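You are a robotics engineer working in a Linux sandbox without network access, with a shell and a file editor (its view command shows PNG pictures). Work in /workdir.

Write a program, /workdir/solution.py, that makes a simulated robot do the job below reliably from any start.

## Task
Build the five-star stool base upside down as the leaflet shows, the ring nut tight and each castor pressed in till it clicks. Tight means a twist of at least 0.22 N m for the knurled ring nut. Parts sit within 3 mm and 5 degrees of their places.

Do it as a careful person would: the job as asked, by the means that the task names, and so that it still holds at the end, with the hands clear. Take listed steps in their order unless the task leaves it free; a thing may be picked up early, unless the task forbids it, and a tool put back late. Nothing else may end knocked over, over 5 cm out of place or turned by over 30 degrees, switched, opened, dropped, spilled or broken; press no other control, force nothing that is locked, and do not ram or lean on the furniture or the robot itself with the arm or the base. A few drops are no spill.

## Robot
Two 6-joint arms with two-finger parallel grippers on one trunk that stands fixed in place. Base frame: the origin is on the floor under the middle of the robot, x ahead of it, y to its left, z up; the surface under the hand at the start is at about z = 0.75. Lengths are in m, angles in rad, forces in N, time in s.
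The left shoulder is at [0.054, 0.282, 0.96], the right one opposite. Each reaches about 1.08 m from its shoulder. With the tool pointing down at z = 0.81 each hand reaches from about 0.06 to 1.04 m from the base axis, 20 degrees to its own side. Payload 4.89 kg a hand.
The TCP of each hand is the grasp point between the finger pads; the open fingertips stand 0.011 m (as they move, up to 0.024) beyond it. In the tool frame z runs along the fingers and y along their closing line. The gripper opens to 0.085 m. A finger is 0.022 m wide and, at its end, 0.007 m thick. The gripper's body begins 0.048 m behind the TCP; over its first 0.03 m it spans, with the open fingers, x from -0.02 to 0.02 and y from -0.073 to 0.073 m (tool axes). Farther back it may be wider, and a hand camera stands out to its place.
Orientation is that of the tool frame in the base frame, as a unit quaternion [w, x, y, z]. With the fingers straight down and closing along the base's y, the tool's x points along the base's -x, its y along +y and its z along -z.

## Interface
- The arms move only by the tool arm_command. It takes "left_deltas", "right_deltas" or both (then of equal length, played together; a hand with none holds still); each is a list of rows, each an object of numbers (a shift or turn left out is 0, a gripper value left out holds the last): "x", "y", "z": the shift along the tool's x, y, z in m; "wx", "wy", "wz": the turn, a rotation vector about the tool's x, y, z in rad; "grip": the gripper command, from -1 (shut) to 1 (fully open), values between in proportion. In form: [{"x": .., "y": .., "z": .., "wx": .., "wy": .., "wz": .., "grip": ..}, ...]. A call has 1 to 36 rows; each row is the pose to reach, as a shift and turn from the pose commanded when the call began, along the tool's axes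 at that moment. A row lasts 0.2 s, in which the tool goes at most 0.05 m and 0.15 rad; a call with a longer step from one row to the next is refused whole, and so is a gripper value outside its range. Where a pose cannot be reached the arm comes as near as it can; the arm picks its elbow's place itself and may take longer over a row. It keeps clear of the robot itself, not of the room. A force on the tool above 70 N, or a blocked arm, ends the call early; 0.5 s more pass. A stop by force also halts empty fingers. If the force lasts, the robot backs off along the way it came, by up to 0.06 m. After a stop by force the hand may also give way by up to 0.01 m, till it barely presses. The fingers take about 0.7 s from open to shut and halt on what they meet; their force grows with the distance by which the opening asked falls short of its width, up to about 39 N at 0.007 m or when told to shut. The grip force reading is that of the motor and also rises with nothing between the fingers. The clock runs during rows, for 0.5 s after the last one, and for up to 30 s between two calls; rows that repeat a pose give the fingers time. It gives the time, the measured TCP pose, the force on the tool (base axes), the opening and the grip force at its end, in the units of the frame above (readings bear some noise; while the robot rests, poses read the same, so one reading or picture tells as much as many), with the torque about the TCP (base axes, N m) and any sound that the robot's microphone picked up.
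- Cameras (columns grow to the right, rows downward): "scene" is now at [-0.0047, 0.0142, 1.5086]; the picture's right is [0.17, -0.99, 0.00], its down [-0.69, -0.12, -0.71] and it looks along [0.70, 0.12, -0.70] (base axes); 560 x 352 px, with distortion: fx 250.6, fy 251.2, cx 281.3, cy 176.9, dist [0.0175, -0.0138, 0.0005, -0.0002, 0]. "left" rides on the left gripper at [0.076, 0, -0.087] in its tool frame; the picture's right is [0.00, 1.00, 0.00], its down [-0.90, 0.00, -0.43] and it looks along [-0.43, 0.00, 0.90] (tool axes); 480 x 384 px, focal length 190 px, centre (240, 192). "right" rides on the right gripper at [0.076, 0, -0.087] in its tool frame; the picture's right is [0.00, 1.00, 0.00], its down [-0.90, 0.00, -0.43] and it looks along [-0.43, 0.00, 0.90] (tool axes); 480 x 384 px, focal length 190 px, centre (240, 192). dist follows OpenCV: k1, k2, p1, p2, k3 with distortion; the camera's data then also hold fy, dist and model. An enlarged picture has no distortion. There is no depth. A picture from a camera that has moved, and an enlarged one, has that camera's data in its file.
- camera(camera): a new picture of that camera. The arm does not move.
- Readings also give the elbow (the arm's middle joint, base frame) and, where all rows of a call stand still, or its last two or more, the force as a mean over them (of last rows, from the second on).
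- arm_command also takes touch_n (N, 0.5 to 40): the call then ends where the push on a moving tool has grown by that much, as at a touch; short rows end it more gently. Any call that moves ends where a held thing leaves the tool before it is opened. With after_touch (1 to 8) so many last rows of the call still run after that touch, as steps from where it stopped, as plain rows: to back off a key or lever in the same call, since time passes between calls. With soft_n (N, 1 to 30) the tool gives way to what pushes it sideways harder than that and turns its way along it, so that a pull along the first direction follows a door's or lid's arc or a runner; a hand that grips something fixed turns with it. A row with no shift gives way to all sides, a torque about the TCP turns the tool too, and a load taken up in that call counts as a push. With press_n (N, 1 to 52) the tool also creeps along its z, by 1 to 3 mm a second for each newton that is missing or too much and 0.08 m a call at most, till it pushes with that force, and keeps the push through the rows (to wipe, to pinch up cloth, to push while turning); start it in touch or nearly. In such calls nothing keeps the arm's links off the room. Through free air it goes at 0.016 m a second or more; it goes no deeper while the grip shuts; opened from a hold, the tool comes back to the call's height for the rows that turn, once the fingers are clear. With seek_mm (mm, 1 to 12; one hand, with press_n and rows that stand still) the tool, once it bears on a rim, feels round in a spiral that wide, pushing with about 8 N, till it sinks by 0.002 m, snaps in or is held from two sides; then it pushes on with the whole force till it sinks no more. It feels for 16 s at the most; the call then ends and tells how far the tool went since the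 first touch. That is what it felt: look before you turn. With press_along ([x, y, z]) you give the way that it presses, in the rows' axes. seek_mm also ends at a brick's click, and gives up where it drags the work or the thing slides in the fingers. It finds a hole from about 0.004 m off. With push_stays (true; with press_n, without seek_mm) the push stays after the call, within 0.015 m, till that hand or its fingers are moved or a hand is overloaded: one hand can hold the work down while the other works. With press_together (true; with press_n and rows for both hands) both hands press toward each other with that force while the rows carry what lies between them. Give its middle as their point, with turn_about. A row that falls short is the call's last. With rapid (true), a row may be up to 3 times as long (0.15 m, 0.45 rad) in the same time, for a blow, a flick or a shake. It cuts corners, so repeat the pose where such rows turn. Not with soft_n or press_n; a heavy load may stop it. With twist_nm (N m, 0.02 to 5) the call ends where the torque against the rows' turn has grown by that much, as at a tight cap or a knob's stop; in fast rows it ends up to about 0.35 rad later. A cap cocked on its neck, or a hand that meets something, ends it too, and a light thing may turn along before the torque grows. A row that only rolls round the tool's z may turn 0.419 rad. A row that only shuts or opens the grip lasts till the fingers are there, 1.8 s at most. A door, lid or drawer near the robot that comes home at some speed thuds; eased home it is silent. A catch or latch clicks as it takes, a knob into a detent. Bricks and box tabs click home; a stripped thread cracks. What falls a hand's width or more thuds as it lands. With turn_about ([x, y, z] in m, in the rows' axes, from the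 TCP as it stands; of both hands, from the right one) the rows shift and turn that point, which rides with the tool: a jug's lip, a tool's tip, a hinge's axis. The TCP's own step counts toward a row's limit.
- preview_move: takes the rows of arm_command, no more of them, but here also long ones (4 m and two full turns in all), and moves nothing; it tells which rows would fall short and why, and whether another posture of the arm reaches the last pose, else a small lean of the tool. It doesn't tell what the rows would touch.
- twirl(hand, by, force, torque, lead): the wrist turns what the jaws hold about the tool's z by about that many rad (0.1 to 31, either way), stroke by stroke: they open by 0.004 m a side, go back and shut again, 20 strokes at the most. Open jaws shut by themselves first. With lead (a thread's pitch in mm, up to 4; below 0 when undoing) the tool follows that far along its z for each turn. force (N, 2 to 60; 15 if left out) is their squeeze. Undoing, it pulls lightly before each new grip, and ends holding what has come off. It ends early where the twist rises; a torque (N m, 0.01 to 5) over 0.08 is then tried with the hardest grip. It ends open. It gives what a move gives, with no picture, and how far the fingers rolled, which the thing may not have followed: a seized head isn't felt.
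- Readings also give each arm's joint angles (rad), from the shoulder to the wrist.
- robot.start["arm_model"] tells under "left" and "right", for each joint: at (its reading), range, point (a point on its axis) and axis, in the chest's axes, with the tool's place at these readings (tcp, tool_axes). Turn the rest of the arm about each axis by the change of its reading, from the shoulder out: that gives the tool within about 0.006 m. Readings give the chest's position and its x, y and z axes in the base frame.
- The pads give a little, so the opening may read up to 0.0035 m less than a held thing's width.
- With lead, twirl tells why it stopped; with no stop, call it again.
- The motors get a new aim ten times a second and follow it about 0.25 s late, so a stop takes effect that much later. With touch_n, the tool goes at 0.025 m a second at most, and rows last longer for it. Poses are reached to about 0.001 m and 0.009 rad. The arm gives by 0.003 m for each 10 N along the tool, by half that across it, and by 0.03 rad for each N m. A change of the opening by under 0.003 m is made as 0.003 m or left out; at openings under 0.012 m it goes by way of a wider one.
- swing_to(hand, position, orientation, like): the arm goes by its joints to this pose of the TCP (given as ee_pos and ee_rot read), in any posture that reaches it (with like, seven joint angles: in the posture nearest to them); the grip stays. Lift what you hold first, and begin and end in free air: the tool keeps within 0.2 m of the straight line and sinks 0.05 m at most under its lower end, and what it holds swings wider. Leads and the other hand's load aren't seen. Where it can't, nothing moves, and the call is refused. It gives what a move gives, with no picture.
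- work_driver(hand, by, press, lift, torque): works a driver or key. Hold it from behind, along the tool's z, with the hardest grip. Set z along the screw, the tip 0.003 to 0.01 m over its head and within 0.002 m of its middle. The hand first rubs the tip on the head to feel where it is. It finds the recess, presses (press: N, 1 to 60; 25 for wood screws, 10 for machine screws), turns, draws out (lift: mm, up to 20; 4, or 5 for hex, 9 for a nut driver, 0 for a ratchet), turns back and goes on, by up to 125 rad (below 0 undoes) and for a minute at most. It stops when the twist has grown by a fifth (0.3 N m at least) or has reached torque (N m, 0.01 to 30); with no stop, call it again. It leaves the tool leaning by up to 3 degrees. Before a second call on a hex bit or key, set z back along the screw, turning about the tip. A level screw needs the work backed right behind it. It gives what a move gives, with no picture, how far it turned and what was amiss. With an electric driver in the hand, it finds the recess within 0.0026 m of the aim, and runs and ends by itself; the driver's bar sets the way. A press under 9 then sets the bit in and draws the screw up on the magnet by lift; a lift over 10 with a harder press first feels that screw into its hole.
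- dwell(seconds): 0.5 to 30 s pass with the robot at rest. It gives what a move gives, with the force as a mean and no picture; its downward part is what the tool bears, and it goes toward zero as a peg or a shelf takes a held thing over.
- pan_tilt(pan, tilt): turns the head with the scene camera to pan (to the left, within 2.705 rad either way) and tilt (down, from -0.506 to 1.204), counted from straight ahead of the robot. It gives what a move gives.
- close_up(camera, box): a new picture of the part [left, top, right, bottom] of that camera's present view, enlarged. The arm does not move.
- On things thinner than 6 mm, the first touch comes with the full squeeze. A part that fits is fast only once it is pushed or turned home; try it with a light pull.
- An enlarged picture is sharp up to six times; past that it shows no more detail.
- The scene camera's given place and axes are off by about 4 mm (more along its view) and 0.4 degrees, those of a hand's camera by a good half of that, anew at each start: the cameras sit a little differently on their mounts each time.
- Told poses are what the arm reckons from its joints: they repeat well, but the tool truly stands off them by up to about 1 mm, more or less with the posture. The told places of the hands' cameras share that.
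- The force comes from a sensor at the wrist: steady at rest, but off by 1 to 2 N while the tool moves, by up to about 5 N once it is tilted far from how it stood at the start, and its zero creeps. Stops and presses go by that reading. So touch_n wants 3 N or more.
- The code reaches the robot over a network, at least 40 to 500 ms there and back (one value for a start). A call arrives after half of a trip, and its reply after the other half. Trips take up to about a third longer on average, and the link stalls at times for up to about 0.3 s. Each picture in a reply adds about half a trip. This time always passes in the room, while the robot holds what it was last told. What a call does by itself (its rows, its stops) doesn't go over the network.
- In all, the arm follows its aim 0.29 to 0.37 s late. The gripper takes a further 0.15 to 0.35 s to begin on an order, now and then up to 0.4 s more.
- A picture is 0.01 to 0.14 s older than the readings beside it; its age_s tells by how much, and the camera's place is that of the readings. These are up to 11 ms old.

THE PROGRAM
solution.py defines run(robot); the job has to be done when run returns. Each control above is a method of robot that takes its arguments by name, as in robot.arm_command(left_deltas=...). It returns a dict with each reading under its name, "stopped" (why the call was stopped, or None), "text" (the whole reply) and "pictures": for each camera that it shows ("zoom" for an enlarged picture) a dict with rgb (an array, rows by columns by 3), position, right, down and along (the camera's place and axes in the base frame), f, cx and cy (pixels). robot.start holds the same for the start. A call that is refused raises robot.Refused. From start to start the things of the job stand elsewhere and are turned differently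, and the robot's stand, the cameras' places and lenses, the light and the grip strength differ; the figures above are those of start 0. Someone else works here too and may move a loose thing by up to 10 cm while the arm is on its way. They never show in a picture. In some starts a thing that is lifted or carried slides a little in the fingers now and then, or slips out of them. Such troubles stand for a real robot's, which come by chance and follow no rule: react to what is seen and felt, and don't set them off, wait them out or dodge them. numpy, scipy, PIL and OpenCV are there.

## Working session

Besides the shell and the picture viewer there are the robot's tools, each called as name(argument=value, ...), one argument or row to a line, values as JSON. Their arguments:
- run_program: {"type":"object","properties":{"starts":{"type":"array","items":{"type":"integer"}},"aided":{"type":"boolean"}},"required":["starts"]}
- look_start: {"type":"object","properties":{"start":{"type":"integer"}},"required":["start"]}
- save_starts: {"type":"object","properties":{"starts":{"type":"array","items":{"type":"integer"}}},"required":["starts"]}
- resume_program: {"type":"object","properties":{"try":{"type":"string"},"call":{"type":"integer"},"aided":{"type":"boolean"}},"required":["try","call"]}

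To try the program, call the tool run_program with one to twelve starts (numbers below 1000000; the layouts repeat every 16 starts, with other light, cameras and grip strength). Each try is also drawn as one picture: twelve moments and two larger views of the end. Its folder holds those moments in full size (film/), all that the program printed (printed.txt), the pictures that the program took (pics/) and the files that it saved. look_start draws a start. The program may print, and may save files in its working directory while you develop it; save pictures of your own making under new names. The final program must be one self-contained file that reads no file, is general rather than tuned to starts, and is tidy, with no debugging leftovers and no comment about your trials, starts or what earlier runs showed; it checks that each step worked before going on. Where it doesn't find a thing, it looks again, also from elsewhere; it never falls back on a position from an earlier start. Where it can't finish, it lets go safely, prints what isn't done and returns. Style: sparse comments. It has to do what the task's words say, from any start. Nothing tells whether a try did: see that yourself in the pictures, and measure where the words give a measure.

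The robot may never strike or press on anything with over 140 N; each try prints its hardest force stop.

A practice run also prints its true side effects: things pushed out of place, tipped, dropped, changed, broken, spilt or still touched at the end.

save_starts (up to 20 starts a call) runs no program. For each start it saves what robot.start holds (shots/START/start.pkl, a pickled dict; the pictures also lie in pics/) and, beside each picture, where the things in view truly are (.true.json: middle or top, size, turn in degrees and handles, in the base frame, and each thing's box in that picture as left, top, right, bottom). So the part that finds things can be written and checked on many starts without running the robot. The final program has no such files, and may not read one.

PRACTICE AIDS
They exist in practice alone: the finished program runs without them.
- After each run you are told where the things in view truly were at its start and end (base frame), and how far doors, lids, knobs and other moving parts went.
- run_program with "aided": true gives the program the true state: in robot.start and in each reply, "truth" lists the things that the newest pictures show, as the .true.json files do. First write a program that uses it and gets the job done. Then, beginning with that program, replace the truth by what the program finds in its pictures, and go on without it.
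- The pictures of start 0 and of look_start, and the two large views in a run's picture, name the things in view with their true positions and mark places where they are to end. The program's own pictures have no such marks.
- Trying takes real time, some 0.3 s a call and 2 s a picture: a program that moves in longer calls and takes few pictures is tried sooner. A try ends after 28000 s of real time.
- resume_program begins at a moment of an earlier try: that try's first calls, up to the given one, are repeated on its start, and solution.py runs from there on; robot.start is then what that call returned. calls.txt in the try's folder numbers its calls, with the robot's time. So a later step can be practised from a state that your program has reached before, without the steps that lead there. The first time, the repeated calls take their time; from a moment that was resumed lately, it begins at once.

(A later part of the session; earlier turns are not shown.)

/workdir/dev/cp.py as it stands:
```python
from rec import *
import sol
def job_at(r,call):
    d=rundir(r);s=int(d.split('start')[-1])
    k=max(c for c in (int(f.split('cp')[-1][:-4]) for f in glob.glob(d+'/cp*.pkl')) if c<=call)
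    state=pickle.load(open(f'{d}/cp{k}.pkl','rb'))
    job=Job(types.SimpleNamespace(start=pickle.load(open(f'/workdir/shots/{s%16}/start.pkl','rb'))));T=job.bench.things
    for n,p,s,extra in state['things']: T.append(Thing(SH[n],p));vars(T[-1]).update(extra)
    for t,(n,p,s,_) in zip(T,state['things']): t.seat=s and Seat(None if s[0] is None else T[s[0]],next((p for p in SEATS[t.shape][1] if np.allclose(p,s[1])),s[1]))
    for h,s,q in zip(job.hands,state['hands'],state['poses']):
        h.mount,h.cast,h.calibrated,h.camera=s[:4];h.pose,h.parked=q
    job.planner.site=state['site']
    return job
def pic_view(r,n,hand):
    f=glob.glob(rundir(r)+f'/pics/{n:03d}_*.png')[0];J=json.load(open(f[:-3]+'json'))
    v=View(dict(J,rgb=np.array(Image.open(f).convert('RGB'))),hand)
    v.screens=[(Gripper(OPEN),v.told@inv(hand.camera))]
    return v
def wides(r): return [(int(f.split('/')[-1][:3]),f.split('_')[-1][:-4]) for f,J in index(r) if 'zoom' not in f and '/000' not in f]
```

run_program(
  starts=[60,61,62,63,64,65,66,67],
)

```text
start 60: the program ran to its end; ended at 1317 s after 587 calls; force stops 0; side effects: none; picture: runs/029_start60/film.png
truly, at the start (base frame, m): slotted hub middle [0.79, 0.138, 0.783], turned -25.0 degrees; aluminium leg middle [0.607, 0.475, 0.777], turned -90.0 degrees; nylon sleeve middle [0.607, -0.183, 0.771], turned -74.0 degrees; aluminium leg middle [0.663, 0.476, 0.777], turned -90.0 degrees; nylon sleeve middle [0.773, -0.072, 0.76], turned 157.0 degrees; aluminium leg middle [0.719, 0.476, 0.777], turned -90.0 degrees; nylon sleeve middle [0.567, -0.106, 0.762], turned -33.0 degrees; aluminium leg middle [0.775, 0.476, 0.777], turned -90.0 degrees; nylon sleeve middle [0.988, -0.115, 0.762], turned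 -104.0 degrees; aluminium leg middle [0.831, 0.477, 0.777], turned -90.0 degrees; nylon sleeve middle [0.836, -0.118, 0.771], turned 51.0 degrees; retaining plate middle [0.922, 0.523, 0.767], turned -90.0 degrees; push-in castor middle [0.565, -0.301, 0.782], turned -22.0 degrees; push-in castor middle [0.751, -0.213, 0.783], turned -169.0 degrees; push-in castor middle [0.754, -0.307, 0.783], turned 12.0 degrees; push-in castor middle [0.82, -0.213, 0.803], turned -90.0 degrees
truly, at the end (base frame, m): slotted hub middle [0.726, 0.13, 0.783], turned -58.0 degrees; aluminium leg middle [0.631, 0.203, 0.768], turned 141.0 degrees; aluminium leg middle [0.765, 0.24, 0.768], turned 70.0 degrees; nylon sleeve middle [0.791, 0.311, 0.776], turned 111.0 degrees; aluminium leg middle [0.755, 0.013, 0.768], turned -74.0 degrees; aluminium leg middle [0.842, 0.122, 0.768], turned -2.0 degrees; nylon sleeve middle [0.56, 0.021, 0.776], turned -71.0 degrees; aluminium leg middle [0.623, 0.063, 0.768], turned -146.0 degrees; retaining plate middle [0.724, 0.128, 0.794], turned -124.0 degrees; push-in castor middle [0.796, 0.326, 0.81], turned 70.0 degrees; push-in castor middle [0.547, 0.012, 0.81], turned -146.0 degrees; push-in castor middle [0.559, 0.26, 0.81], turned 142.0 degrees; push-in castor middle [0.781, -0.074, 0.81], turned -73.0 degrees; push-in castor middle [0.933, 0.12, 0.81], turned 0.0 degrees; knurled ring nut middle [0.723, 0.128, 0.809], turned -131.0 degrees
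Trying again: a retaining plate slipped out of the fingers.
Trying again: a castor was not found.
The base is built.

start 61: the program ran to its end; ended at 1357 s after 569 calls; force stops 0; side effects: none; picture: runs/029_start61/film.png
truly, at the start (base frame, m): slotted hub middle [0.73, 0.259, 0.783], turned -146.0 degrees; aluminium leg middle [0.625, 0.561, 0.777], turned -90.0 degrees; nylon sleeve middle [0.552, -0.095, 0.76], turned 55.0 degrees; aluminium leg middle [0.681, 0.561, 0.777], turned -90.0 degrees; nylon sleeve middle [0.662, 0.012, 0.76], turned 148.0 degrees; aluminium leg middle [0.737, 0.562, 0.777], turned -90.0 degrees; nylon sleeve middle [0.615, -0.073, 0.771], turned 90.0 degrees; aluminium leg middle [0.793, 0.562, 0.777], turned -90.0 degrees; nylon sleeve middle [0.786, -0.045, 0.771], turned 60.0 degrees; aluminium leg middle [0.849, 0.562, 0.777], turned -90.0 degrees; nylon sleeve middle [0.944, 0.013, 0.762], turned -159.0 degrees; retaining plate middle [0.94, 0.608, 0.767], turned -90.0 degrees; push-in castor middle [0.562, -0.197, 0.78], turned 170.0 degrees; push-in castor middle [0.681, -0.14, 0.789], turned 71.0 degrees; push-in castor middle [0.664, -0.264, 0.774], turned 127.0 degrees; push-in castor middle [0.801, -0.151, 0.783], turned 159.0 degrees
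truly, at the end (base frame, m): slotted hub middle [0.739, 0.221, 0.783], turned -131.0 degrees; aluminium leg middle [0.767, 0.109, 0.768], turned -74.0 degrees; nylon sleeve middle [0.566, 0.129, 0.776], turned 27.0 degrees; aluminium leg middle [0.643, 0.299, 0.768], turned 142.0 degrees; nylon sleeve middle [0.788, 0.036, 0.776], turned 109.0 degrees; aluminium leg middle [0.779, 0.335, 0.768], turned 70.0 degrees; aluminium leg middle [0.855, 0.218, 0.768], turned -2.0 degrees; nylon sleeve middle [0.584, 0.346, 0.776], turned 97.0 degrees; aluminium leg middle [0.632, 0.165, 0.768], turned -151.0 degrees; nylon sleeve middle [0.931, 0.215, 0.776], turned -152.0 degrees; retaining plate middle [0.736, 0.224, 0.794], turned -119.0 degrees; push-in castor middle [0.946, 0.214, 0.81], turned -2.0 degrees; push-in castor middle [0.553, 0.12, 0.81], turned -145.0 degrees; push-in castor middle [0.571, 0.356, 0.81], turned 142.0 degrees; push-in castor middle [0.81, 0.421, 0.81], turned 69.0 degrees; push-in castor middle [0.793, 0.021, 0.81], turned -73.0 degrees
The base is built.

start 62: the program ran to its end; ended at 1053 s after 524 calls; force stops 0; side effects: none; picture: runs/029_start62/film.png
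truly, at the start (base frame, m): slotted hub middle [0.835, 0.383, 0.783], turned 99.0 degrees; aluminium leg middle [0.611, 0.681, 0.777], turned -91.0 degrees; nylon sleeve middle [0.777, 0.021, 0.771], turned 62.0 degrees; aluminium leg middle [0.667, 0.68, 0.777], turned -91.0 degrees; nylon sleeve middle [0.705, 0.035, 0.771], turned 23.0 degrees; aluminium leg middle [0.723, 0.679, 0.777], turned -91.0 degrees; nylon sleeve middle [0.763, 0.082, 0.771], turned 11.0 degrees; aluminium leg middle [0.779, 0.678, 0.777], turned -91.0 degrees; nylon sleeve middle [0.865, 0.192, 0.762], turned -33.0 degrees; aluminium leg middle [0.835, 0.677, 0.777], turned -91.0 degrees; nylon sleeve middle [0.821, 0.123, 0.762], turned 151.0 degrees; retaining plate middle [0.927, 0.721, 0.767], turned -91.0 degrees; push-in castor middle [0.613, -0.108, 0.783], turned 27.0 degrees; push-in castor middle [0.615, -0.017, 0.783], turned 30.0 degrees; push-in castor middle [0.75, -0.085, 0.803], turned -90.0 degrees; push-in castor middle [0.852, -0.025, 0.783], turned -81.0 degrees
truly, at the end (base frame, m): slotted hub middle [0.725, 0.332, 0.783], turned 89.0 degrees; aluminium leg middle [0.634, 0.405, 0.768], turned 142.0 degrees; nylon sleeve middle [0.925, 0.329, 0.776], turned 89.0 degrees; aluminium leg middle [0.769, 0.444, 0.768], turned 71.0 degrees; nylon sleeve middle [0.789, 0.146, 0.776], turned 16.0 degrees; aluminium leg middle [0.849, 0.33, 0.768], turned -1.0 degrees; nylon sleeve middle [0.571, 0.219, 0.776], turned 5.0 degrees; aluminium leg middle [0.633, 0.263, 0.768], turned -144.0 degrees; nylon sleeve middle [0.574, 0.451, 0.776], turned -7.0 degrees; aluminium leg middle [0.766, 0.218, 0.768], turned -72.0 degrees; nylon sleeve middle [0.794, 0.515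, 0.776], turned 162.0 degrees; retaining plate middle [0.729, 0.332, 0.794], turned -101.0 degrees; push-in castor middle [0.794, 0.131, 0.81], turned -72.0 degrees; push-in castor middle [0.562, 0.46, 0.81], turned 143.0 degrees; push-in castor middle [0.799, 0.53, 0.81], turned 72.0 degrees; push-in castor middle [0.94, 0.329, 0.81], turned -1.0 degrees
The base is built.

start 63: the program ran to its end; ended at 1137 s after 552 calls; force stops 0; side effects: none; picture: runs/029_start63/film.png
truly, at the start (base frame, m): slotted hub middle [0.746, 0.217, 0.783], turned -163.0 degrees; aluminium leg middle [0.607, 0.574, 0.777], turned -90.0 degrees; nylon sleeve middle [0.646, 0.022, 0.759], turned 180.0 degrees; aluminium leg middle [0.663, 0.574, 0.777], turned -90.0 degrees; nylon sleeve middle [0.621, -0.122, 0.771], turned -1.0 degrees; aluminium leg middle [0.719, 0.574, 0.777], turned -90.0 degrees; nylon sleeve middle [0.595, -0.032, 0.771], turned -178.0 degrees; aluminium leg middle [0.775, 0.574, 0.777], turned -90.0 degrees; nylon sleeve middle [0.865, 0.067, 0.762], turned -16.0 degrees; aluminium leg middle [0.831, 0.574, 0.777], turned -90.0 degrees; nylon sleeve middle [0.907, 0.013, 0.762], turned -147.0 degrees; retaining plate middle [0.922, 0.62, 0.767], turned -90.0 degrees; push-in castor middle [0.57, -0.202, 0.783], turned -135.0 degrees; push-in castor middle [0.716, -0.1, 0.783], turned 150.0 degrees; push-in castor middle [0.74, -0.199, 0.783], turned 55.0 degrees; push-in castor middle [0.876, -0.139, 0.783], turned -147.0 degrees
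truly, at the end (base frame, m): slotted hub middle [0.725, 0.229, 0.783], turned 160.0 degrees; aluminium leg middle [0.631, 0.305, 0.768], turned 143.0 degrees; nylon sleeve middle [0.786, 0.048, 0.776], turned 144.0 degrees; aluminium leg middle [0.764, 0.346, 0.768], turned 72.0 degrees; aluminium leg middle [0.846, 0.231, 0.768], turned -1.0 degrees; nylon sleeve middle [0.921, 0.23, 0.776], turned -151.0 degrees; aluminium leg middle [0.762, 0.119, 0.768], turned -72.0 degrees; nylon sleeve middle [0.787, 0.418, 0.776], turned 12.0 degrees; aluminium leg middle [0.628, 0.165, 0.768], turned -145.0 degrees; nylon sleeve middle [0.566, 0.121, 0.776], turned -147.0 degrees; retaining plate middle [0.726, 0.233, 0.794], turned -122.0 degrees; push-in castor middle [0.554, 0.112, 0.81], turned -143.0 degrees; push-in castor middle [0.792, 0.433, 0.81], turned 71.0 degrees; push-in castor middle [0.791, 0.033, 0.81], turned -71.0 degrees; push-in castor middle [0.558, 0.36, 0.81], turned 144.0 degrees; push-in castor middle [0.937, 0.23, 0.81], turned 0.0 degrees
The base is built.

start 64: the program ran to its end; ended at 1468 s after 654 calls; force stops 0; side effects: none; picture: runs/029_start64/film.png
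truly, at the start (base frame, m): slotted hub middle [0.823, 0.167, 0.783], turned -49.0 degrees; aluminium leg middle [0.607, 0.525, 0.777], turned -90.0 degrees; nylon sleeve middle [0.58, -0.252, 0.771], turned -141.0 degrees; aluminium leg middle [0.663, 0.525, 0.777], turned -90.0 degrees; nylon sleeve middle [0.763, -0.091, 0.771], turned -55.0 degrees; aluminium leg middle [0.719, 0.525, 0.777], turned -90.0 degrees; nylon sleeve middle [0.715, -0.09, 0.771], turned -56.0 degrees; aluminium leg middle [0.775, 0.525, 0.777], turned -90.0 degrees; nylon sleeve middle [0.796, -0.011, 0.762], turned 110.0 degrees; aluminium leg middle [0.831, 0.525, 0.777], turned -90.0 degrees; nylon sleeve middle [0.897, -0.112, 0.771], turned -69.0 degrees; retaining plate middle [0.922, 0.57, 0.767], turned -90.0 degrees; push-in castor middle [0.591, -0.164, 0.785], turned 168.0 degrees; push-in castor middle [0.668, -0.158, 0.803], turned -91.0 degrees; push-in castor middle [0.82, -0.256, 0.783], turned -62.0 degrees; push-in castor middle [1.004, -0.111, 0.774], turned 104.0 degrees
truly, at the end (base frame, m): slotted hub middle [0.724, 0.183, 0.783], turned -57.0 degrees; aluminium leg middle [0.627, 0.255, 0.768], turned 142.0 degrees; nylon sleeve middle [0.56, 0.072, 0.776], turned -119.0 degrees; aluminium leg middle [0.762, 0.293, 0.768], turned 70.0 degrees; nylon sleeve middle [0.566, 0.301, 0.776], turned -36.0 degrees; aluminium leg middle [0.754, 0.066, 0.768], turned -73.0 degrees; aluminium leg middle [0.84, 0.176, 0.768], turned -1.0 degrees; aluminium leg middle [0.622, 0.114, 0.768], turned -145.0 degrees; nylon sleeve middle [0.777, -0.006, 0.776], turned -71.0 degrees; retaining plate middle [0.722, 0.18, 0.794], turned -113.0 degrees; push-in castor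 middle [0.793, 0.379, 0.81], turned 70.0 degrees; push-in castor middle [0.547, 0.062, 0.81], turned -145.0 degrees; push-in castor middle [0.932, 0.174, 0.81], turned -1.0 degrees; push-in castor middle [1.097, -0.201, 0.781], turned 48.0 degrees; push-in castor middle [0.78, -0.021, 0.81], turned -77.0 degrees; knurled ring nut middle [0.721, 0.181, 0.809], turned 39.0 degrees
Trying again: a castor is not where it was.
Trying again: a castor slipped out of the fingers.
Trying again: a castor is not where it was.
Trying again: no way to take a castor.
Trying again: a castor is not where it was.
Trying again: no way to take a castor.
Trying again: no way to take a castor.
Trying again: no way to take a castor.
Not fitted: 1 x castor

start 65: the program ran to its end; ended at 1179 s after 539 calls; force stops 0; side effects: none; picture: runs/029_start65/film.png
truly, at the start (base frame, m): slotted hub middle [0.809, 0.273, 0.783], turned -174.0 degrees; aluminium leg middle [0.626, 0.58, 0.777], turned -93.0 degrees; nylon sleeve middle [0.565, -0.012, 0.762], turned 71.0 degrees; aluminium leg middle [0.682, 0.577, 0.777], turned -93.0 degrees; nylon sleeve middle [0.778, -0.046, 0.771], turned 5.0 degrees; aluminium leg middle [0.738, 0.574, 0.777], turned -93.0 degrees; nylon sleeve middle [0.655, -0.113, 0.771], turned -121.0 degrees; aluminium leg middle [0.794, 0.57, 0.777], turned -93.0 degrees; nylon sleeve middle [0.986, -0.011, 0.762], turned 156.0 degrees; aluminium leg middle [0.849, 0.567, 0.777], turned -93.0 degrees; nylon sleeve middle [0.849, -0.034, 0.771], turned -93.0 degrees; retaining plate middle [0.943, 0.607, 0.767], turned -93.0 degrees; push-in castor middle [0.616, -0.193, 0.783], turned 24.0 degrees; push-in castor middle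 [0.591, -0.107, 0.783], turned -160.0 degrees; push-in castor middle [0.77, -0.205, 0.784], turned -29.0 degrees; push-in castor middle [0.82, -0.113, 0.803], turned -90.0 degrees
truly, at the end (base frame, m): slotted hub middle [0.735, 0.225, 0.783], turned 160.0 degrees; aluminium leg middle [0.771, 0.115, 0.768], turned -73.0 degrees; nylon sleeve middle [0.581, 0.347, 0.776], turned 107.0 degrees; aluminium leg middle [0.641, 0.301, 0.768], turned 143.0 degrees; nylon sleeve middle [0.799, 0.413, 0.776], turned 33.0 degrees; aluminium leg middle [0.775, 0.341, 0.768], turned 71.0 degrees; aluminium leg middle [0.856, 0.227, 0.768], turned 0.0 degrees; nylon sleeve middle [0.793, 0.042, 0.776], turned 167.0 degrees; aluminium leg middle [0.637, 0.161, 0.768], turned -145.0 degrees; nylon sleeve middle [0.932, 0.226, 0.776], turned -80.0 degrees; retaining plate middle [0.736, 0.228, 0.794], turned -122.0 degrees; push-in castor middle [0.569, 0.357, 0.81], turned 140.0 degrees; push-in castor middle [0.562, 0.109, 0.81], turned -144.0 degrees; push-in castor middle [0.804, 0.428, 0.81], turned 71.0 degrees; push-in castor middle [0.798, 0.027, 0.81], turned -72.0 degrees; push-in castor middle [0.947, 0.228, 0.81], turned 6.0 degrees
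The base is built.

start 66: the program ran to its end; ended at 1177 s after 631 calls; force stops 0; side effects: none; picture: runs/029_start66/film.png
truly, at the start (base frame, m): slotted hub middle [0.727, 0.112, 0.783], turned -71.0 degrees; aluminium leg middle [0.607, 0.475, 0.777], turned -90.0 degrees; nylon sleeve middle [0.77, -0.122, 0.771], turned -25.0 degrees; aluminium leg middle [0.663, 0.475, 0.777], turned -90.0 degrees; nylon sleeve middle [0.608, -0.181, 0.771], turned 158.0 degrees; aluminium leg middle [0.719, 0.475, 0.777], turned -90.0 degrees; nylon sleeve middle [0.738, -0.186, 0.771], turned 117.0 degrees; aluminium leg middle [0.775, 0.475, 0.777], turned -90.0 degrees; nylon sleeve middle [0.982, -0.141, 0.762], turned 117.0 degrees; aluminium leg middle [0.831, 0.475, 0.777], turned -90.0 degrees; nylon sleeve middle [0.805, -0.021, 0.762], turned -22.0 degrees; retaining plate middle [0.922, 0.52, 0.767], turned -90.0 degrees; push-in castor middle [0.628, -0.287, 0.783], turned -25.0 degrees; push-in castor middle [0.636, -0.112, 0.783], turned 69.0 degrees; push-in castor middle [0.718, -0.267, 0.784], turned 172.0 degrees; push-in castor middle [0.82, -0.213, 0.803], turned -90.0 degrees
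truly, at the end (base frame, m): slotted hub middle [0.721, 0.133, 0.783], turned -56.0 degrees; aluminium leg middle [0.759, 0.242, 0.768], turned 70.0 degrees; nylon sleeve middle [0.558, 0.02, 0.776], turned -17.0 degrees; aluminium leg middle [0.623, 0.204, 0.768], turned 142.0 degrees; nylon sleeve middle [0.564, 0.25, 0.776], turned -171.0 degrees; aluminium leg middle [0.62, 0.063, 0.768], turned -145.0 degrees; nylon sleeve middle [0.914, 0.124, 0.776], turned 146.0 degrees; aluminium leg middle [0.752, 0.016, 0.768], turned -73.0 degrees; nylon sleeve middle [0.774, -0.056, 0.776], turned 123.0 degrees; aluminium leg middle [0.838, 0.127, 0.768], turned -2.0 degrees; nylon sleeve middle [0.785, 0.313, 0.776], turned -8.0 degrees; retaining plate middle [0.718, 0.131, 0.794], turned -123.0 degrees; push-in castor middle [0.545, 0.011, 0.81], turned -145.0 degrees; push-in castor middle [0.929, 0.125, 0.81], turned 0.0 degrees; push-in castor middle [0.79, 0.328, 0.81], turned 70.0 degrees; push-in castor middle [0.778, -0.072, 0.81], turned -74.0 degrees
Trying again: a retaining plate slipped out of the fingers.
The base is built.

start 67: the program ran to its end; ended at 1036 s after 492 calls; force stops 0; side effects: none; picture: runs/029_start67/film.png
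truly, at the start (base frame, m): slotted hub middle [0.78, 0.237, 0.783], turned -13.0 degrees; aluminium leg middle [0.607, 0.575, 0.777], turned -90.0 degrees; nylon sleeve middle [0.683, -0.082, 0.772], turned 76.0 degrees; aluminium leg middle [0.663, 0.575, 0.777], turned -90.0 degrees; nylon sleeve middle [0.755, -0.104, 0.771], turned 113.0 degrees; aluminium leg middle [0.719, 0.575, 0.777], turned -90.0 degrees; nylon sleeve middle [0.683, -0.128, 0.771], turned -125.0 degrees; aluminium leg middle [0.775, 0.575, 0.777], turned -90.0 degrees; nylon sleeve middle [0.797, -0.049, 0.771], turned -13.0 degrees; aluminium leg middle [0.831, 0.575, 0.777], turned -90.0 degrees; nylon sleeve middle [0.918, -0.069, 0.771], turned 61.0 degrees; retaining plate middle [0.922, 0.62, 0.767], turned -90.0 degrees; push-in castor middle [0.599, -0.201, 0.783], turned 0.0 degrees; push-in castor middle [0.618, -0.111, 0.783], turned 12.0 degrees; push-in castor middle [0.702, -0.188, 0.783], turned 85.0 degrees; push-in castor middle [0.847, -0.107, 0.783], turned 69.0 degrees
truly, at the end (base frame, m): slotted hub middle [0.725, 0.228, 0.783], turned 9.0 degrees; aluminium leg middle [0.64, 0.308, 0.768], turned 136.0 degrees; nylon sleeve middle [0.683, -0.082, 0.772], turned 76.0 degrees; aluminium leg middle [0.778, 0.331, 0.768], turned 64.0 degrees; nylon sleeve middle [0.755, -0.104, 0.771], turned 113.0 degrees; aluminium leg middle [0.745, 0.107, 0.768], turned -80.0 degrees; nylon sleeve middle [0.683, -0.128, 0.771], turned -125.0 degrees; aluminium leg middle [0.843, 0.207, 0.768], turned -8.0 degrees; nylon sleeve middle [0.797, -0.049, 0.771], turned -13.0 degrees; aluminium leg middle [0.619, 0.169, 0.768], turned -152.0 degrees; nylon sleeve middle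 [0.918, -0.069, 0.771], turned 61.0 degrees; retaining plate middle [0.725, 0.224, 0.794], turned -129.0 degrees; push-in castor middle [0.599, -0.201, 0.783], turned 0.0 degrees; push-in castor middle [0.618, -0.111, 0.783], turned 12.0 degrees; push-in castor middle [0.702, -0.188, 0.783], turned 85.0 degrees; push-in castor middle [0.847, -0.107, 0.783], turned 69.0 degrees
Trying again: the base is not where it was.
Trying again: the base is not where it was.
Trying again: the base is not where it was.
Trying again: the base is not where it was.
Trying again: the base is not where it was.
Trying again: the base is not where it was.
Trying again: the base is not where it was.
Trying again: the base is not where it was.
Not fitted: 1 x ring nut, 5 x sleeve, 5 x castor
```

```bash
cd /workdir && cat why.sh; grep -n "SETBACK" runs/029_start67/log.txt | head -3; n=$(grep -n SETBACK runs/029_start67/log.txt | head -1 | cut -d: -f1); sed -n "$((n-25)),$((n+40))p" runs/029_start67/log.txt | cut -c1-170
```

```text
#!/bin/bash
# why.sh RUN [lines before]
for d in runs/$1*; do echo "== $d"; grep -v "see#.* leg .*tilt 0.0$\|still pressing" $d/log.txt | grep -B${2:-3} SETBACK | cut -c1-${3:-260}; done
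180:[244 t507 c98] SETBACK the base is not where it was
199:[279 t577 c102] SETBACK the base is not where it was
220:[313 t650 c112] SETBACK the base is not where it was
[191 t374 c94]   off [ 0.03  0.   18.36] [-0.5  0.6  0. ]
[193 t378 c94]   enter [-0.03  0.25 11.64] [-1.3 -0.5 -0.8] -0.3
[194 t379 c94]    STOP arm_command stopped in row 1 (left hand): TOUCH
[194 t379 c94]   down [ 0.19 -0.02  7.56] [-0.7 -0.2 -1. ]
[198 t384 c94]   see#79 retaining plate 0.87 moved [ 0.15 -0.17  0.19] [-0. -0. -0.] at [725.9  227.22 785.88] tilt 0.0
[198 t384 c94]   see#80 ring nut 0.89 moved [-0.14  0.4   0.61] [-0.09 -0.16  0.  ] at [725.98 227.59 810.05] tilt 0.0
[202 t390 c94]   nut 16.06 55.1 [-0.5  0.1 -0.3] [-0.01 -0.09 -0.01]
[210 t415 c95]   see#81 retaining plate 0.9 moved [ 0.07 -1.18  0.14] [-0. -0. -0.] at [725.97 226.05 786.02] tilt 0.0
[210 t415 c95]   see#82 ring nut 0.92 moved [ 0.07  0.02 -0.3 ] [-0.  0. -0.] at [726.11 226.44 807.69] tilt 0.0
[212 t419 c95]   nut 10.83 55.4 [-0.5  0.2 -0.6] [ 0.   -0.08 -0.01]
[220 t443 c95]   see#83 retaining plate 0.91 moved [-0.15 -0.37  0.03] [-0. -0. -0.] at [725.82 225.68 786.05] tilt 0.0
[220 t443 c96]   see#84 ring nut 0.94 moved [-0.09  0.02 -0.37] [ 0.    0.   -0.03] at [725.87 226.09 805.05] tilt 0.0
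[223 t448 c96]   nut 5.23 56.2 [-1.5  2.6  2.1] [ 0.09 -0.08 -0.02]
[231 t472 c96]   see#85 retaining plate 0.91 moved [ 0.25 -0.28 -0.16] [-0. -0. -0.] at [726.06 225.4  785.89] tilt 0.0
[231 t472 c96]   see#86 ring nut 0.93 moved [-0.17  0.09 -0.08] [ 0. -0.  0.] at [725.95 225.89 802.1 ] tilt 0.0
[234 t477 c96]   nut -0.6 56.5 [-0.1  0.3 -0.1] [ 0.01 -0.05 -0.02]
[237 t490 c96]    STOP arm_command stopped in row 17 (left hand): the torque grew by the amount asked; the commanded pose is now the measured one
[241 t496 c98]   star 0.7 [ 1.01 -1.25  0.  ] -1.0
[241 t496 c98]   see#87 leg 0.88 moved [-0.72 -2.    0.  ] [-0.    0.   -0.41] at [726.72 224.61 749.2 ] tilt 0.0
[241 t496 c98]   see#88 leg 0.73 moved [ 1.33 -3.    0.05] [-0.   -0.    0.21] at [727.52 223.33 749.25] tilt 0.0
[241 t496 c98]   see#89 leg 0.74 moved [ 0.78 -2.67  0.04] [-0.    0.   -0.06] at [727.36 223.75 749.24] tilt 0.0
[241 t496 c98]   see#90 leg 0.77 moved [ 0.46 -1.4   0.05] [ 0.   -0.    0.71] at [728.51 225.09 749.53] tilt 0.0
[241 t496 c98]   see#91 leg 0.8 moved [ 0.37 -2.56  0.05] [ 0. -0.  0.] at [728.04 223.74 749.37] tilt 0.0
[241 t496 c98]   fork cost 0.68 42.86 [ 0.3  -0.95  0.  ] 25.0
[244 t507 c98]   see#92 leg 0.51 moved [-1.62  2.53  0.01] [-0.   -0.   -0.17] at [726.22 225.96 749.25] tilt 0.0
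[244 t507 c98] SETBACK the base is not where it was
[250 t521 c99]   star 0.69 [ 0.02 -0.1   0.  ] 0.0
[250 t521 c99]   see#93 leg 0.88 moved [ 0.06 -0.07  0.01] [0.   0.   0.04] at [726.84 224.51 749.21] tilt 0.0
[250 t521 c99]   see#94 leg 0.79 moved [-0.08 -0.13  0.04] [-0.    0.   -0.13] at [727.71 223.17 749.29] tilt 0.0
[250 t521 c99]   see#95 leg 0.76 moved [-0.11 -0.14  0.01] [-0.    0.   -0.07] at [727.34 223.39 749.25] tilt 0.0
[250 t521 c99]   see#96 leg 0.78 moved [ 0.05 -0.11  0.05] [ 0.   -0.   -0.04] at [728.5  224.91 749.58] tilt 0.0
[250 t521 c99]   see#97 leg 0.82 moved [ 0.35 -0.18  0.02] [ 0.   -0.   -0.13] at [728.41 223.74 749.39] tilt 0.0
[267 t549 c100]   see#98 retaining plate 0.84 moved [0.24 0.36 0.14] [0. 0. 0.] at [727.32 224.41 786.02] tilt 0.0
[267 t549 c101]   see#99 ring nut 0.93 moved [-0.03  0.    0.27] [-0. -0.  0.] at [727.19 224.91 800.91] tilt 0.0
[270 t554 c101]   nut -3.38 56.2 [ 1.4  1.6 -0.7] [-0.04 -0.07 -0.03]
[272 t556 c101]    STOP arm_command stopped in row 2 (left hand): the torque grew by the amount asked; the commanded pose is now the measured one
[276 t566 c102]   star 0.7 [-1.09 -0.82  0.  ] -2.0
[276 t566 c102]   see#100 leg 0.85 moved [-0.03 -0.51  0.01] [0.   0.   0.54] at [726.41 224.06 749.22] tilt 0.0
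[276 t566 c102]   see#101 leg 0.74 moved [1.26 0.33 0.02] [-0.   -0.    0.92] at [726.01 222.16 749.31] tilt 0.0
[276 t566 c102]   see#102 leg 0.79 moved [ 0.97 -0.36  0.01] [-0.   0.   0.8] at [726.28 223.6  749.26] tilt 0.0
[276 t566 c102]   see#103 leg 0.77 moved [-0.46  0.48  0.06] [ 0.   -0.    0.36] at [727.66 224.28 749.63] tilt 0.0
[276 t566 c102]   see#104 leg 0.8 moved [0.33 1.08 0.02] [-0.   -0.    0.52] at [727.58 222.9  749.41] tilt 0.0
[276 t566 c102]   fork cost 0.67 42.86 [ 0.28 -0.96  0.  ] 25.0
[279 t577 c102]   see#105 leg 0.48 moved [-1.88  2.52  0.  ] [-0.  -0.  -0.3] at [724.73 224.85 749.31] tilt 0.0
[279 t577 c102] SETBACK the base is not where it was
[285 t590 c103]   star 0.72 [-0.15  0.06  0.  ] 0.0
[285 t590 c103]   see#106 leg 0.85 moved [0.13 0.33 0.01] [-0.    0.   -0.08] at [726.29 224.32 749.23] tilt 0.0
[285 t590 c104]   see#107 leg 0.74 moved [-0.06  0.38  0.02] [-0.   -0.   -0.13] at [726.06 222.67 749.33] tilt 0.0
[285 t590 c104]   see#108 leg 0.8 moved [0.1  0.29 0.01] [-0.    0.    0.03] at [726.18 224.01 749.27] tilt 0.0
[285 t590 c104]   see#109 leg 0.76 moved [0.17 0.12 0.05] [ 0.   -0.    0.08] at [727.83 224.4  749.68] tilt 0.0
[285 t590 c104]   see#110 leg 0.78 moved [0.11 0.23 0.02] [ 0.   -0.    0.08] at [727.53 223.04 749.43] tilt 0.0
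[298 t603 c109]   cand 0 castor [1131.  709.  775.] 109 0.94
[299 t603 c110]   see#111 castor 0.88 moved [-3.55 -0.53 -0.  ] [ 0.27 -1.55 -0.82] at [1078.82  691.53  806.42] tilt 107.67
[303 t624 c110]   see#112 retaining plate 0.83 moved [0.01 0.23 0.15] [0. 0. 0.] at [726.08 223.88 786.18] tilt 0.0
[303 t624 c110]   see#113 ring nut 0.94 moved [0.01 0.01 0.1 ] [-0. -0.  0.] at [725.98 224.4  801.16] tilt 0.0
[305 t628 c110]   nut -3.18 56.5 [-2.   0.2  1.6] [ 0.48 -0.26  0.04]
[306 t630 c110]    STOP arm_command stopped in row 1 (left hand): the torque grew by the amount asked; the commanded pose is now the measured one
[310 t639 c111]   star 0.71 [-0.34 -0.58  0.  ] 0.0
[310 t639 c112]   see#114 leg 0.86 moved [0.55 1.01 0.01] [-0.    0.   -0.07] at [726.41 224.64 749.24] tilt 0.0
[310 t639 c112]   see#115 leg 0.74 moved [-0.86 -0.    0.04] [-0.   -0.   -0.06] at [725.   222.13 749.38] tilt 0.0
[310 t639 c112]   see#116 leg 0.79 moved [-0.51  1.08  0.01] [-0.    0.   -0.11] at [725.47 224.31 749.29] tilt 0.0
[310 t639 c112]   see#117 leg 0.75 moved [0.89 0.04 0.06] [ 0.   -0.   -0.13] at [728.14 223.95 749.74] tilt 0.0
[310 t639 c112]   see#118 leg 0.85 moved [-0.08 -0.63  0.02] [-0.  -0.  -0.2] at [727.12 222.23 749.45] tilt 0.0
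[310 t639 c112]   fork cost 0.67 42.86 [ 0.27 -0.96  0.  ] 25.0
[313 t650 c112]   see#119 leg 0.52 moved [-1.3   2.35  0.03] [-0.   -0.   -0.19] at [724.07 224.59 749.4 ] tilt 0.0
[313 t650 c112] SETBACK the base is not where it was
```

```bash
cd /workdir && grep -n "SETBACK\|^.\{0,12\}carry\|cand" runs/029_start64/log.txt | cut -c1-170 | tail -70
```

```text
1:[12 t8 c3]   cand 0 leg board [769. 525. 759.] 0 0.94
2:[12 t8 c4]   cand 0 castor board [ 749. -161.  759.] 0 0.74
3:[12 t8 c5]   cand 0 leaflet [1082.  275.  767.] 0 0.96
4:[12 t8 c9]   cand 0 hub [823. 165. 787.] 0 0.85
6:[13 t8 c17]   cand 0 castor [ 596. -146.  784.] 91 0.88
8:[14 t8 c18]   cand 0 castor [ 670. -159.  820.] 4 0.85
10:[15 t8 c19]   cand 0 castor [ 808. -264.  783.] 90 0.78
22:[50 t107 c28]   cand 0 leg board [771. 525. 759.] 0 0.96
23:[50 t107 c30]   cand 0 castor board [ 749. -162.  759.] 0 0.73
24:[50 t107 c32]   cand 0 leaflet [1088.  271.  767.] 0 0.96
25:[50 t107 c41]   cand 0 leg [609. 524. 788.] 5 0.89
27:[51 t107 c41]   cand 0 leg [663. 524. 789.] 1 0.84
29:[52 t107 c42]   cand 0 leg [719. 525. 789.] 0 0.82
31:[53 t107 c42]   cand 0 leg [830. 525. 789.] 1 0.81
33:[54 t107 c43]   cand 0 leg [774. 525. 790.] 0 0.8
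35:[55 t107 c46]   cand 0 hub [821. 163. 787.] 1 0.89
37:[56 t107 c53]   cand 0 castor [1094.  775.  775.] 110 0.89
39:[57 t107 c54]   cand 0 castor [ 594. -148.  784.] 92 0.87
41:[58 t107 c55]   cand 0 castor [ 669. -159.  819.] 3 0.86
43:[59 t107 c55]   cand 0 castor [ 806. -265.  782.] 90 0.8
45:[60 t107 c56]   cand 0 castor [ 877. -237.  820.] 3 0.75
47:[61 t107 c58]   cand 0 retaining plate [922. 571. 769.] 1 0.95
49:[62 t107 c59]   cand 0 ring nut [972. 381. 758.] 1 0.95
51:[63 t107 c62]   cand 0 sleeve [ 579. -253.  774.] 6 0.9
53:[64 t107 c62]   cand 0 sleeve [717. -91. 774.] 6 0.9
55:[65 t107 c63]   cand 0 sleeve [798. -11. 765.] 1 0.88
57:[66 t107 c63]   cand 0 sleeve [ 898. -113.  774.] 2 0.84
59:[67 t107 c63]   cand 0 sleeve [764. -92. 774.] 2 0.82
126:[164 t342 c82]   cand 0 leg [661. 503. 788.] 1 0.88
358:[489 t1055 c146] SETBACK a castor is not where it was
365:[504 t1077 c153]   cand 0 castor [1021. -107.  774.] 89 0.72
371:[514 t1117 c164] SETBACK a castor slipped out of the fingers
378:[534 t1151 c170]   cand 0 castor [1107.  705.  775.] 109 0.77
380:[539 t1175 c178] SETBACK a castor is not where it was
387:[554 t1197 c183]   cand 0 castor [1109. -193.  774.] 107 0.56
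389:[559 t1220 c192]   cand 0 castor [1107. -189.  775.] 106 0.5
391:[560 t1220 c197] SETBACK no way to take a castor
398:[578 t1261 c204]   cand 0 castor [1101.  804.  775.] 110 0.98
400:[583 t1284 c211] SETBACK a castor is not where it was
407:[598 t1306 c217]   cand 0 castor [1111. -192.  774.] 108 0.52
409:[603 t1329 c225]   cand 0 castor [1107. -189.  775.] 107 0.53
411:[604 t1329 c231] SETBACK no way to take a castor
418:[622 t1369 c236]   cand 0 castor [1111. -192.  774.] 107 0.57
420:[627 t1391 c243]   cand 0 castor [1101. -189.  784.] 75 0.38
422:[628 t1391 c248] SETBACK no way to take a castor
429:[646 t1430 c256]   cand 0 castor [1108. -191.  775.] 102 0.55
431:[651 t1453 c263]   cand 0 castor [1108. -189.  775.] 107 0.51
433:[652 t1453 c267] SETBACK no way to take a castor
```

```bash
cd /workdir && sed -n '37,46p;350,392p' runs/029_start64/log.txt | cut -c1-200; cd dev; export OMP_NUM_THREADS=1 OPENBLAS_NUM_THREADS=1; cat show.py
```

```text
[56 t107 c53]   cand 0 castor [1094.  775.  775.] 110 0.89
[57 t107 c54]   see#18 castor 0.86 moved [-1.74 -0.07  0.  ] [ 0.54 -5.95 -2.51] at [1041.85  759.02  803.42] tilt 104.24
[57 t107 c54]   cand 0 castor [ 594. -148.  784.] 92 0.87
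[58 t107 c55]   see#19 castor 0.86 moved [-0.02  0.02  1.26] [ 0.14 -0.14 -0.17] at [ 597.29 -207.66  787.39] tilt 91.97
[58 t107 c55]   cand 0 castor [ 669. -159.  819.] 3 0.86
[59 t107 c55]   see#20 castor 0.9 moved [-0.17  0.04  0.61] [0.48 0.18 0.12] at [ 669.22 -139.93  762.98] tilt 3.44
[59 t107 c55]   cand 0 castor [ 806. -265.  782.] 90 0.8
[60 t107 c56]   see#21 castor 0.84 moved [-0.56  0.22  1.09] [ 0.04  0.04 -0.11] at [ 849.99 -223.93  783.31] tilt 90.0
[60 t107 c56]   cand 0 castor [ 877. -237.  820.] 3 0.75
[61 t107 c56]   see#22 castor 0.8 moved [-0.46  0.12  0.69] [-3.15 -0.13  0.01] at [ 877.3  -220.53  762.8 ] tilt 0.0
[472 t1006 c140]    STOP arm_command stopped in row 1 (right hand): TOUCH
[472 t1006 c140]   down [0.1  0.04 3.74] [-1.7 -0.5  3.4]
[479 t1027 c141]   see#163 castor 0.86 moved [-0.97 -1.54 -0.88] [0.   0.   1.22] at [915.64 174.98 767.75] tilt 0.0
[482 t1034 c141]   grip 49.2 49 [-0.1 -0.5  1.6]
[483 t1039 c141]   swivelled [-0.77 -1.27  5.49] [-0.2  0.1  0.9] [ 0.   -0.06 -0.02]
[484 t1041 c141]   press 12 [ 0.06 -1.48  5.29] [-1.1  0.1 10.9]
[485 t1044 c141]    EXTRA arm_command {'heard': 'snap'}
[485 t1044 c141]   press 20 [-0.24 -1.28  4.19] [-4.4  0.8 20.9]
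[489 t1055 c146] SETBACK a castor is not where it was
[491 t1062 c147]   star 0.77 [0.26 0.25 0.  ] 0.0
[491 t1062 c147]   see#164 leg 0.79 moved [ 0.74 -1.4   0.01] [ 0. -0. -0.] at [723.54 181.1  749.12] tilt 0.0
[491 t1062 c147]   see#165 leg 0.74 moved [-1.08 -0.3   0.04] [-0.   -0.    3.75] at [719.95 179.11 748.83] tilt 0.0
[491 t1062 c148]   see#166 leg 0.81 moved [ 3.64 -1.12  0.02] [-0.    0.    0.22] at [720.79 181.95 748.74] tilt 0.0
[491 t1062 c148]   see#167 leg 0.73 moved [0.59 0.54 0.01] [-0.   -0.    0.35] at [723.06 178.86 748.83] tilt 0.0
[491 t1062 c148]   see#168 leg 0.89 moved [ 2.25 -2.3   0.  ] [0.   0.   0.25] at [722.52 181.94 748.83] tilt 0.0
[504 t1077 c153]   cand 0 castor [1021. -107.  774.] 89 0.72
[505 t1077 c154]   see#169 castor 0.72 moved [-0.49  0.02  0.77] [ 0.03  0.68 -0.58] at [ 968.14 -136.57  774.57] tilt 90.0
[509 t1102 c159]   see#170 castor 0.86 moved [-1.41  1.78  0.3 ] [0.   0.   0.02] at [ 966.75 -134.81  774.87] tilt 90.0
[509 t1102 c163] carry castor right cost 6.85 [1019.51 -105.69  774.87] to spot [675.84 283.36 774.5 ] tilts 30.0 30.0
[512 t1114 c163]   grip 57.6 58.03 [-0.9 -0.3  0.4]
[514 t1117 c164]    STOP arm_command stopped in row 5 (right hand): the held thing left the tool; the commanded pose is now the measured one
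[514 t1117 c164] SETBACK a castor slipped out of the fingers
[521 t1136 c165]   star 0.76 [-0.21  0.23  0.  ] 0.0
[521 t1136 c165]   see#171 leg 0.73 moved [-0.14 -0.2   0.03] [ 0.   -0.    0.07] at [723.32 181.07 749.15] tilt 0.0
[521 t1136 c165]   see#172 leg 0.7 moved [-0.15 -0.06  0.03] [-0.   -0.   -0.16] at [719.9  179.38 748.86] tilt 0.0
[521 t1136 c165]   see#173 leg 0.81 moved [ 0.01 -0.05  0.01] [-0.  0.  0.] at [720.59 182.14 748.75] tilt 0.0
[521 t1136 c165]   see#174 leg 0.83 moved [ 0.   -0.11  0.01] [ 0.   -0.   -0.05] at [722.85 179.08 748.84] tilt 0.0
[521 t1136 c165]   see#175 leg 0.85 moved [-0.06 -0.12  0.02] [0.   0.   0.08] at [722.35 182.18 748.85] tilt 0.0
[534 t1151 c170]   cand 0 castor [1107.  705.  775.] 109 0.77
[535 t1151 c171]   see#176 castor 0.88 moved [5.72 0.14 0.04] [ 0.76 -2.1  -9.71] at [1064.58  687.68  806.23] tilt 107.2
[539 t1175 c178] SETBACK a castor is not where it was
[541 t1182 c179]   star 0.76 [ 0.12 -0.19  0.  ] 0.0
[541 t1182 c179]   see#177 leg 0.73 moved [0.08 0.1  0.03] [ 0.   -0.   -0.08] at [723.38 181.03 749.18] tilt 0.0
[541 t1182 c179]   see#178 leg 0.78 moved [ 0.07 -0.05  0.02] [-0.   -0.    0.01] at [720.07 179.13 748.88] tilt 0.0
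[541 t1182 c179]   see#179 leg 0.8 moved [-0.05 -0.03  0.02] [-0.    0.   -0.07] at [720.75 181.8  748.77] tilt 0.0
[541 t1182 c179]   see#180 leg 0.74 moved [-0.12  0.13  0.02] [-0.   -0.    0.08] at [722.85 178.86 748.86] tilt 0.0
[541 t1182 c179]   see#181 leg 0.87 moved [ 0.1  -0.    0.01] [ 0.    0.   -0.06] at [722.49 181.88 748.86] tilt 0.0
[554 t1197 c183]   cand 0 castor [1109. -193.  774.] 107 0.56
[555 t1197 c185]   see#182 castor 0.79 moved [-1.38  1.31  0.72] [-114.59 -121.81   62.13] at [1068.42 -235.84  783.29] tilt 113.59
[559 t1220 c192]   cand 0 castor [1107. -189.  775.] 106 0.5
[560 t1220 c193]   see#183 castor 0.76 moved [-0.18  0.17 -0.33] [-113.5  -124.67   61.76] at [1067.29 -233.5   783.79] tilt 113.74
[560 t1220 c197] SETBACK no way to take a castor
[565 t1246 c199]   star 0.76 [0.21 0.07 0.  ] 0.0
from cp import *
ims=[]
for a in sys.argv[1:]:
    r,ks=a.split(':')
    r=r.replace('/','_start')
    for k in map(int,ks.split(',')):
        R=records(r)[k];v=view_of(r,R);ims.append(overlay(v,[(SH[R['shape']],R['pose'])],text=f"{k} {R['shape']} {R['score']:.2f}"))
sheet(ims,'/workdir/pics/a.png',3,1)
```

View /workdir/runs/029_start64/film.png

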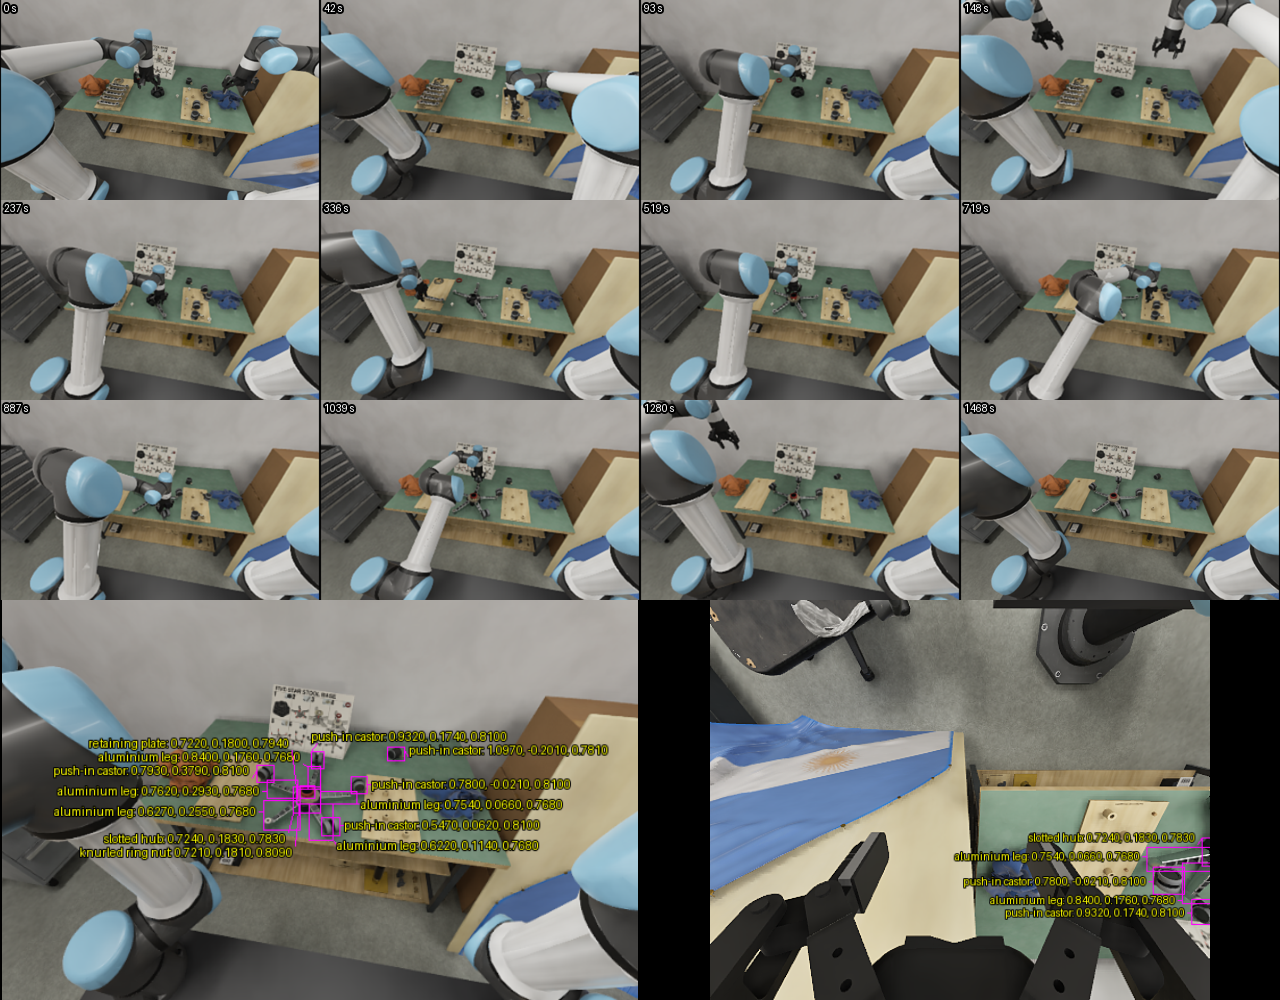

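```bash
cd /workdir/dev; export OMP_NUM_THREADS=1 OPENBLAS_NUM_THREADS=1; python3 show.py 029/64:18,176,183,170 029/67:92,111
```

```text
(no output)
```

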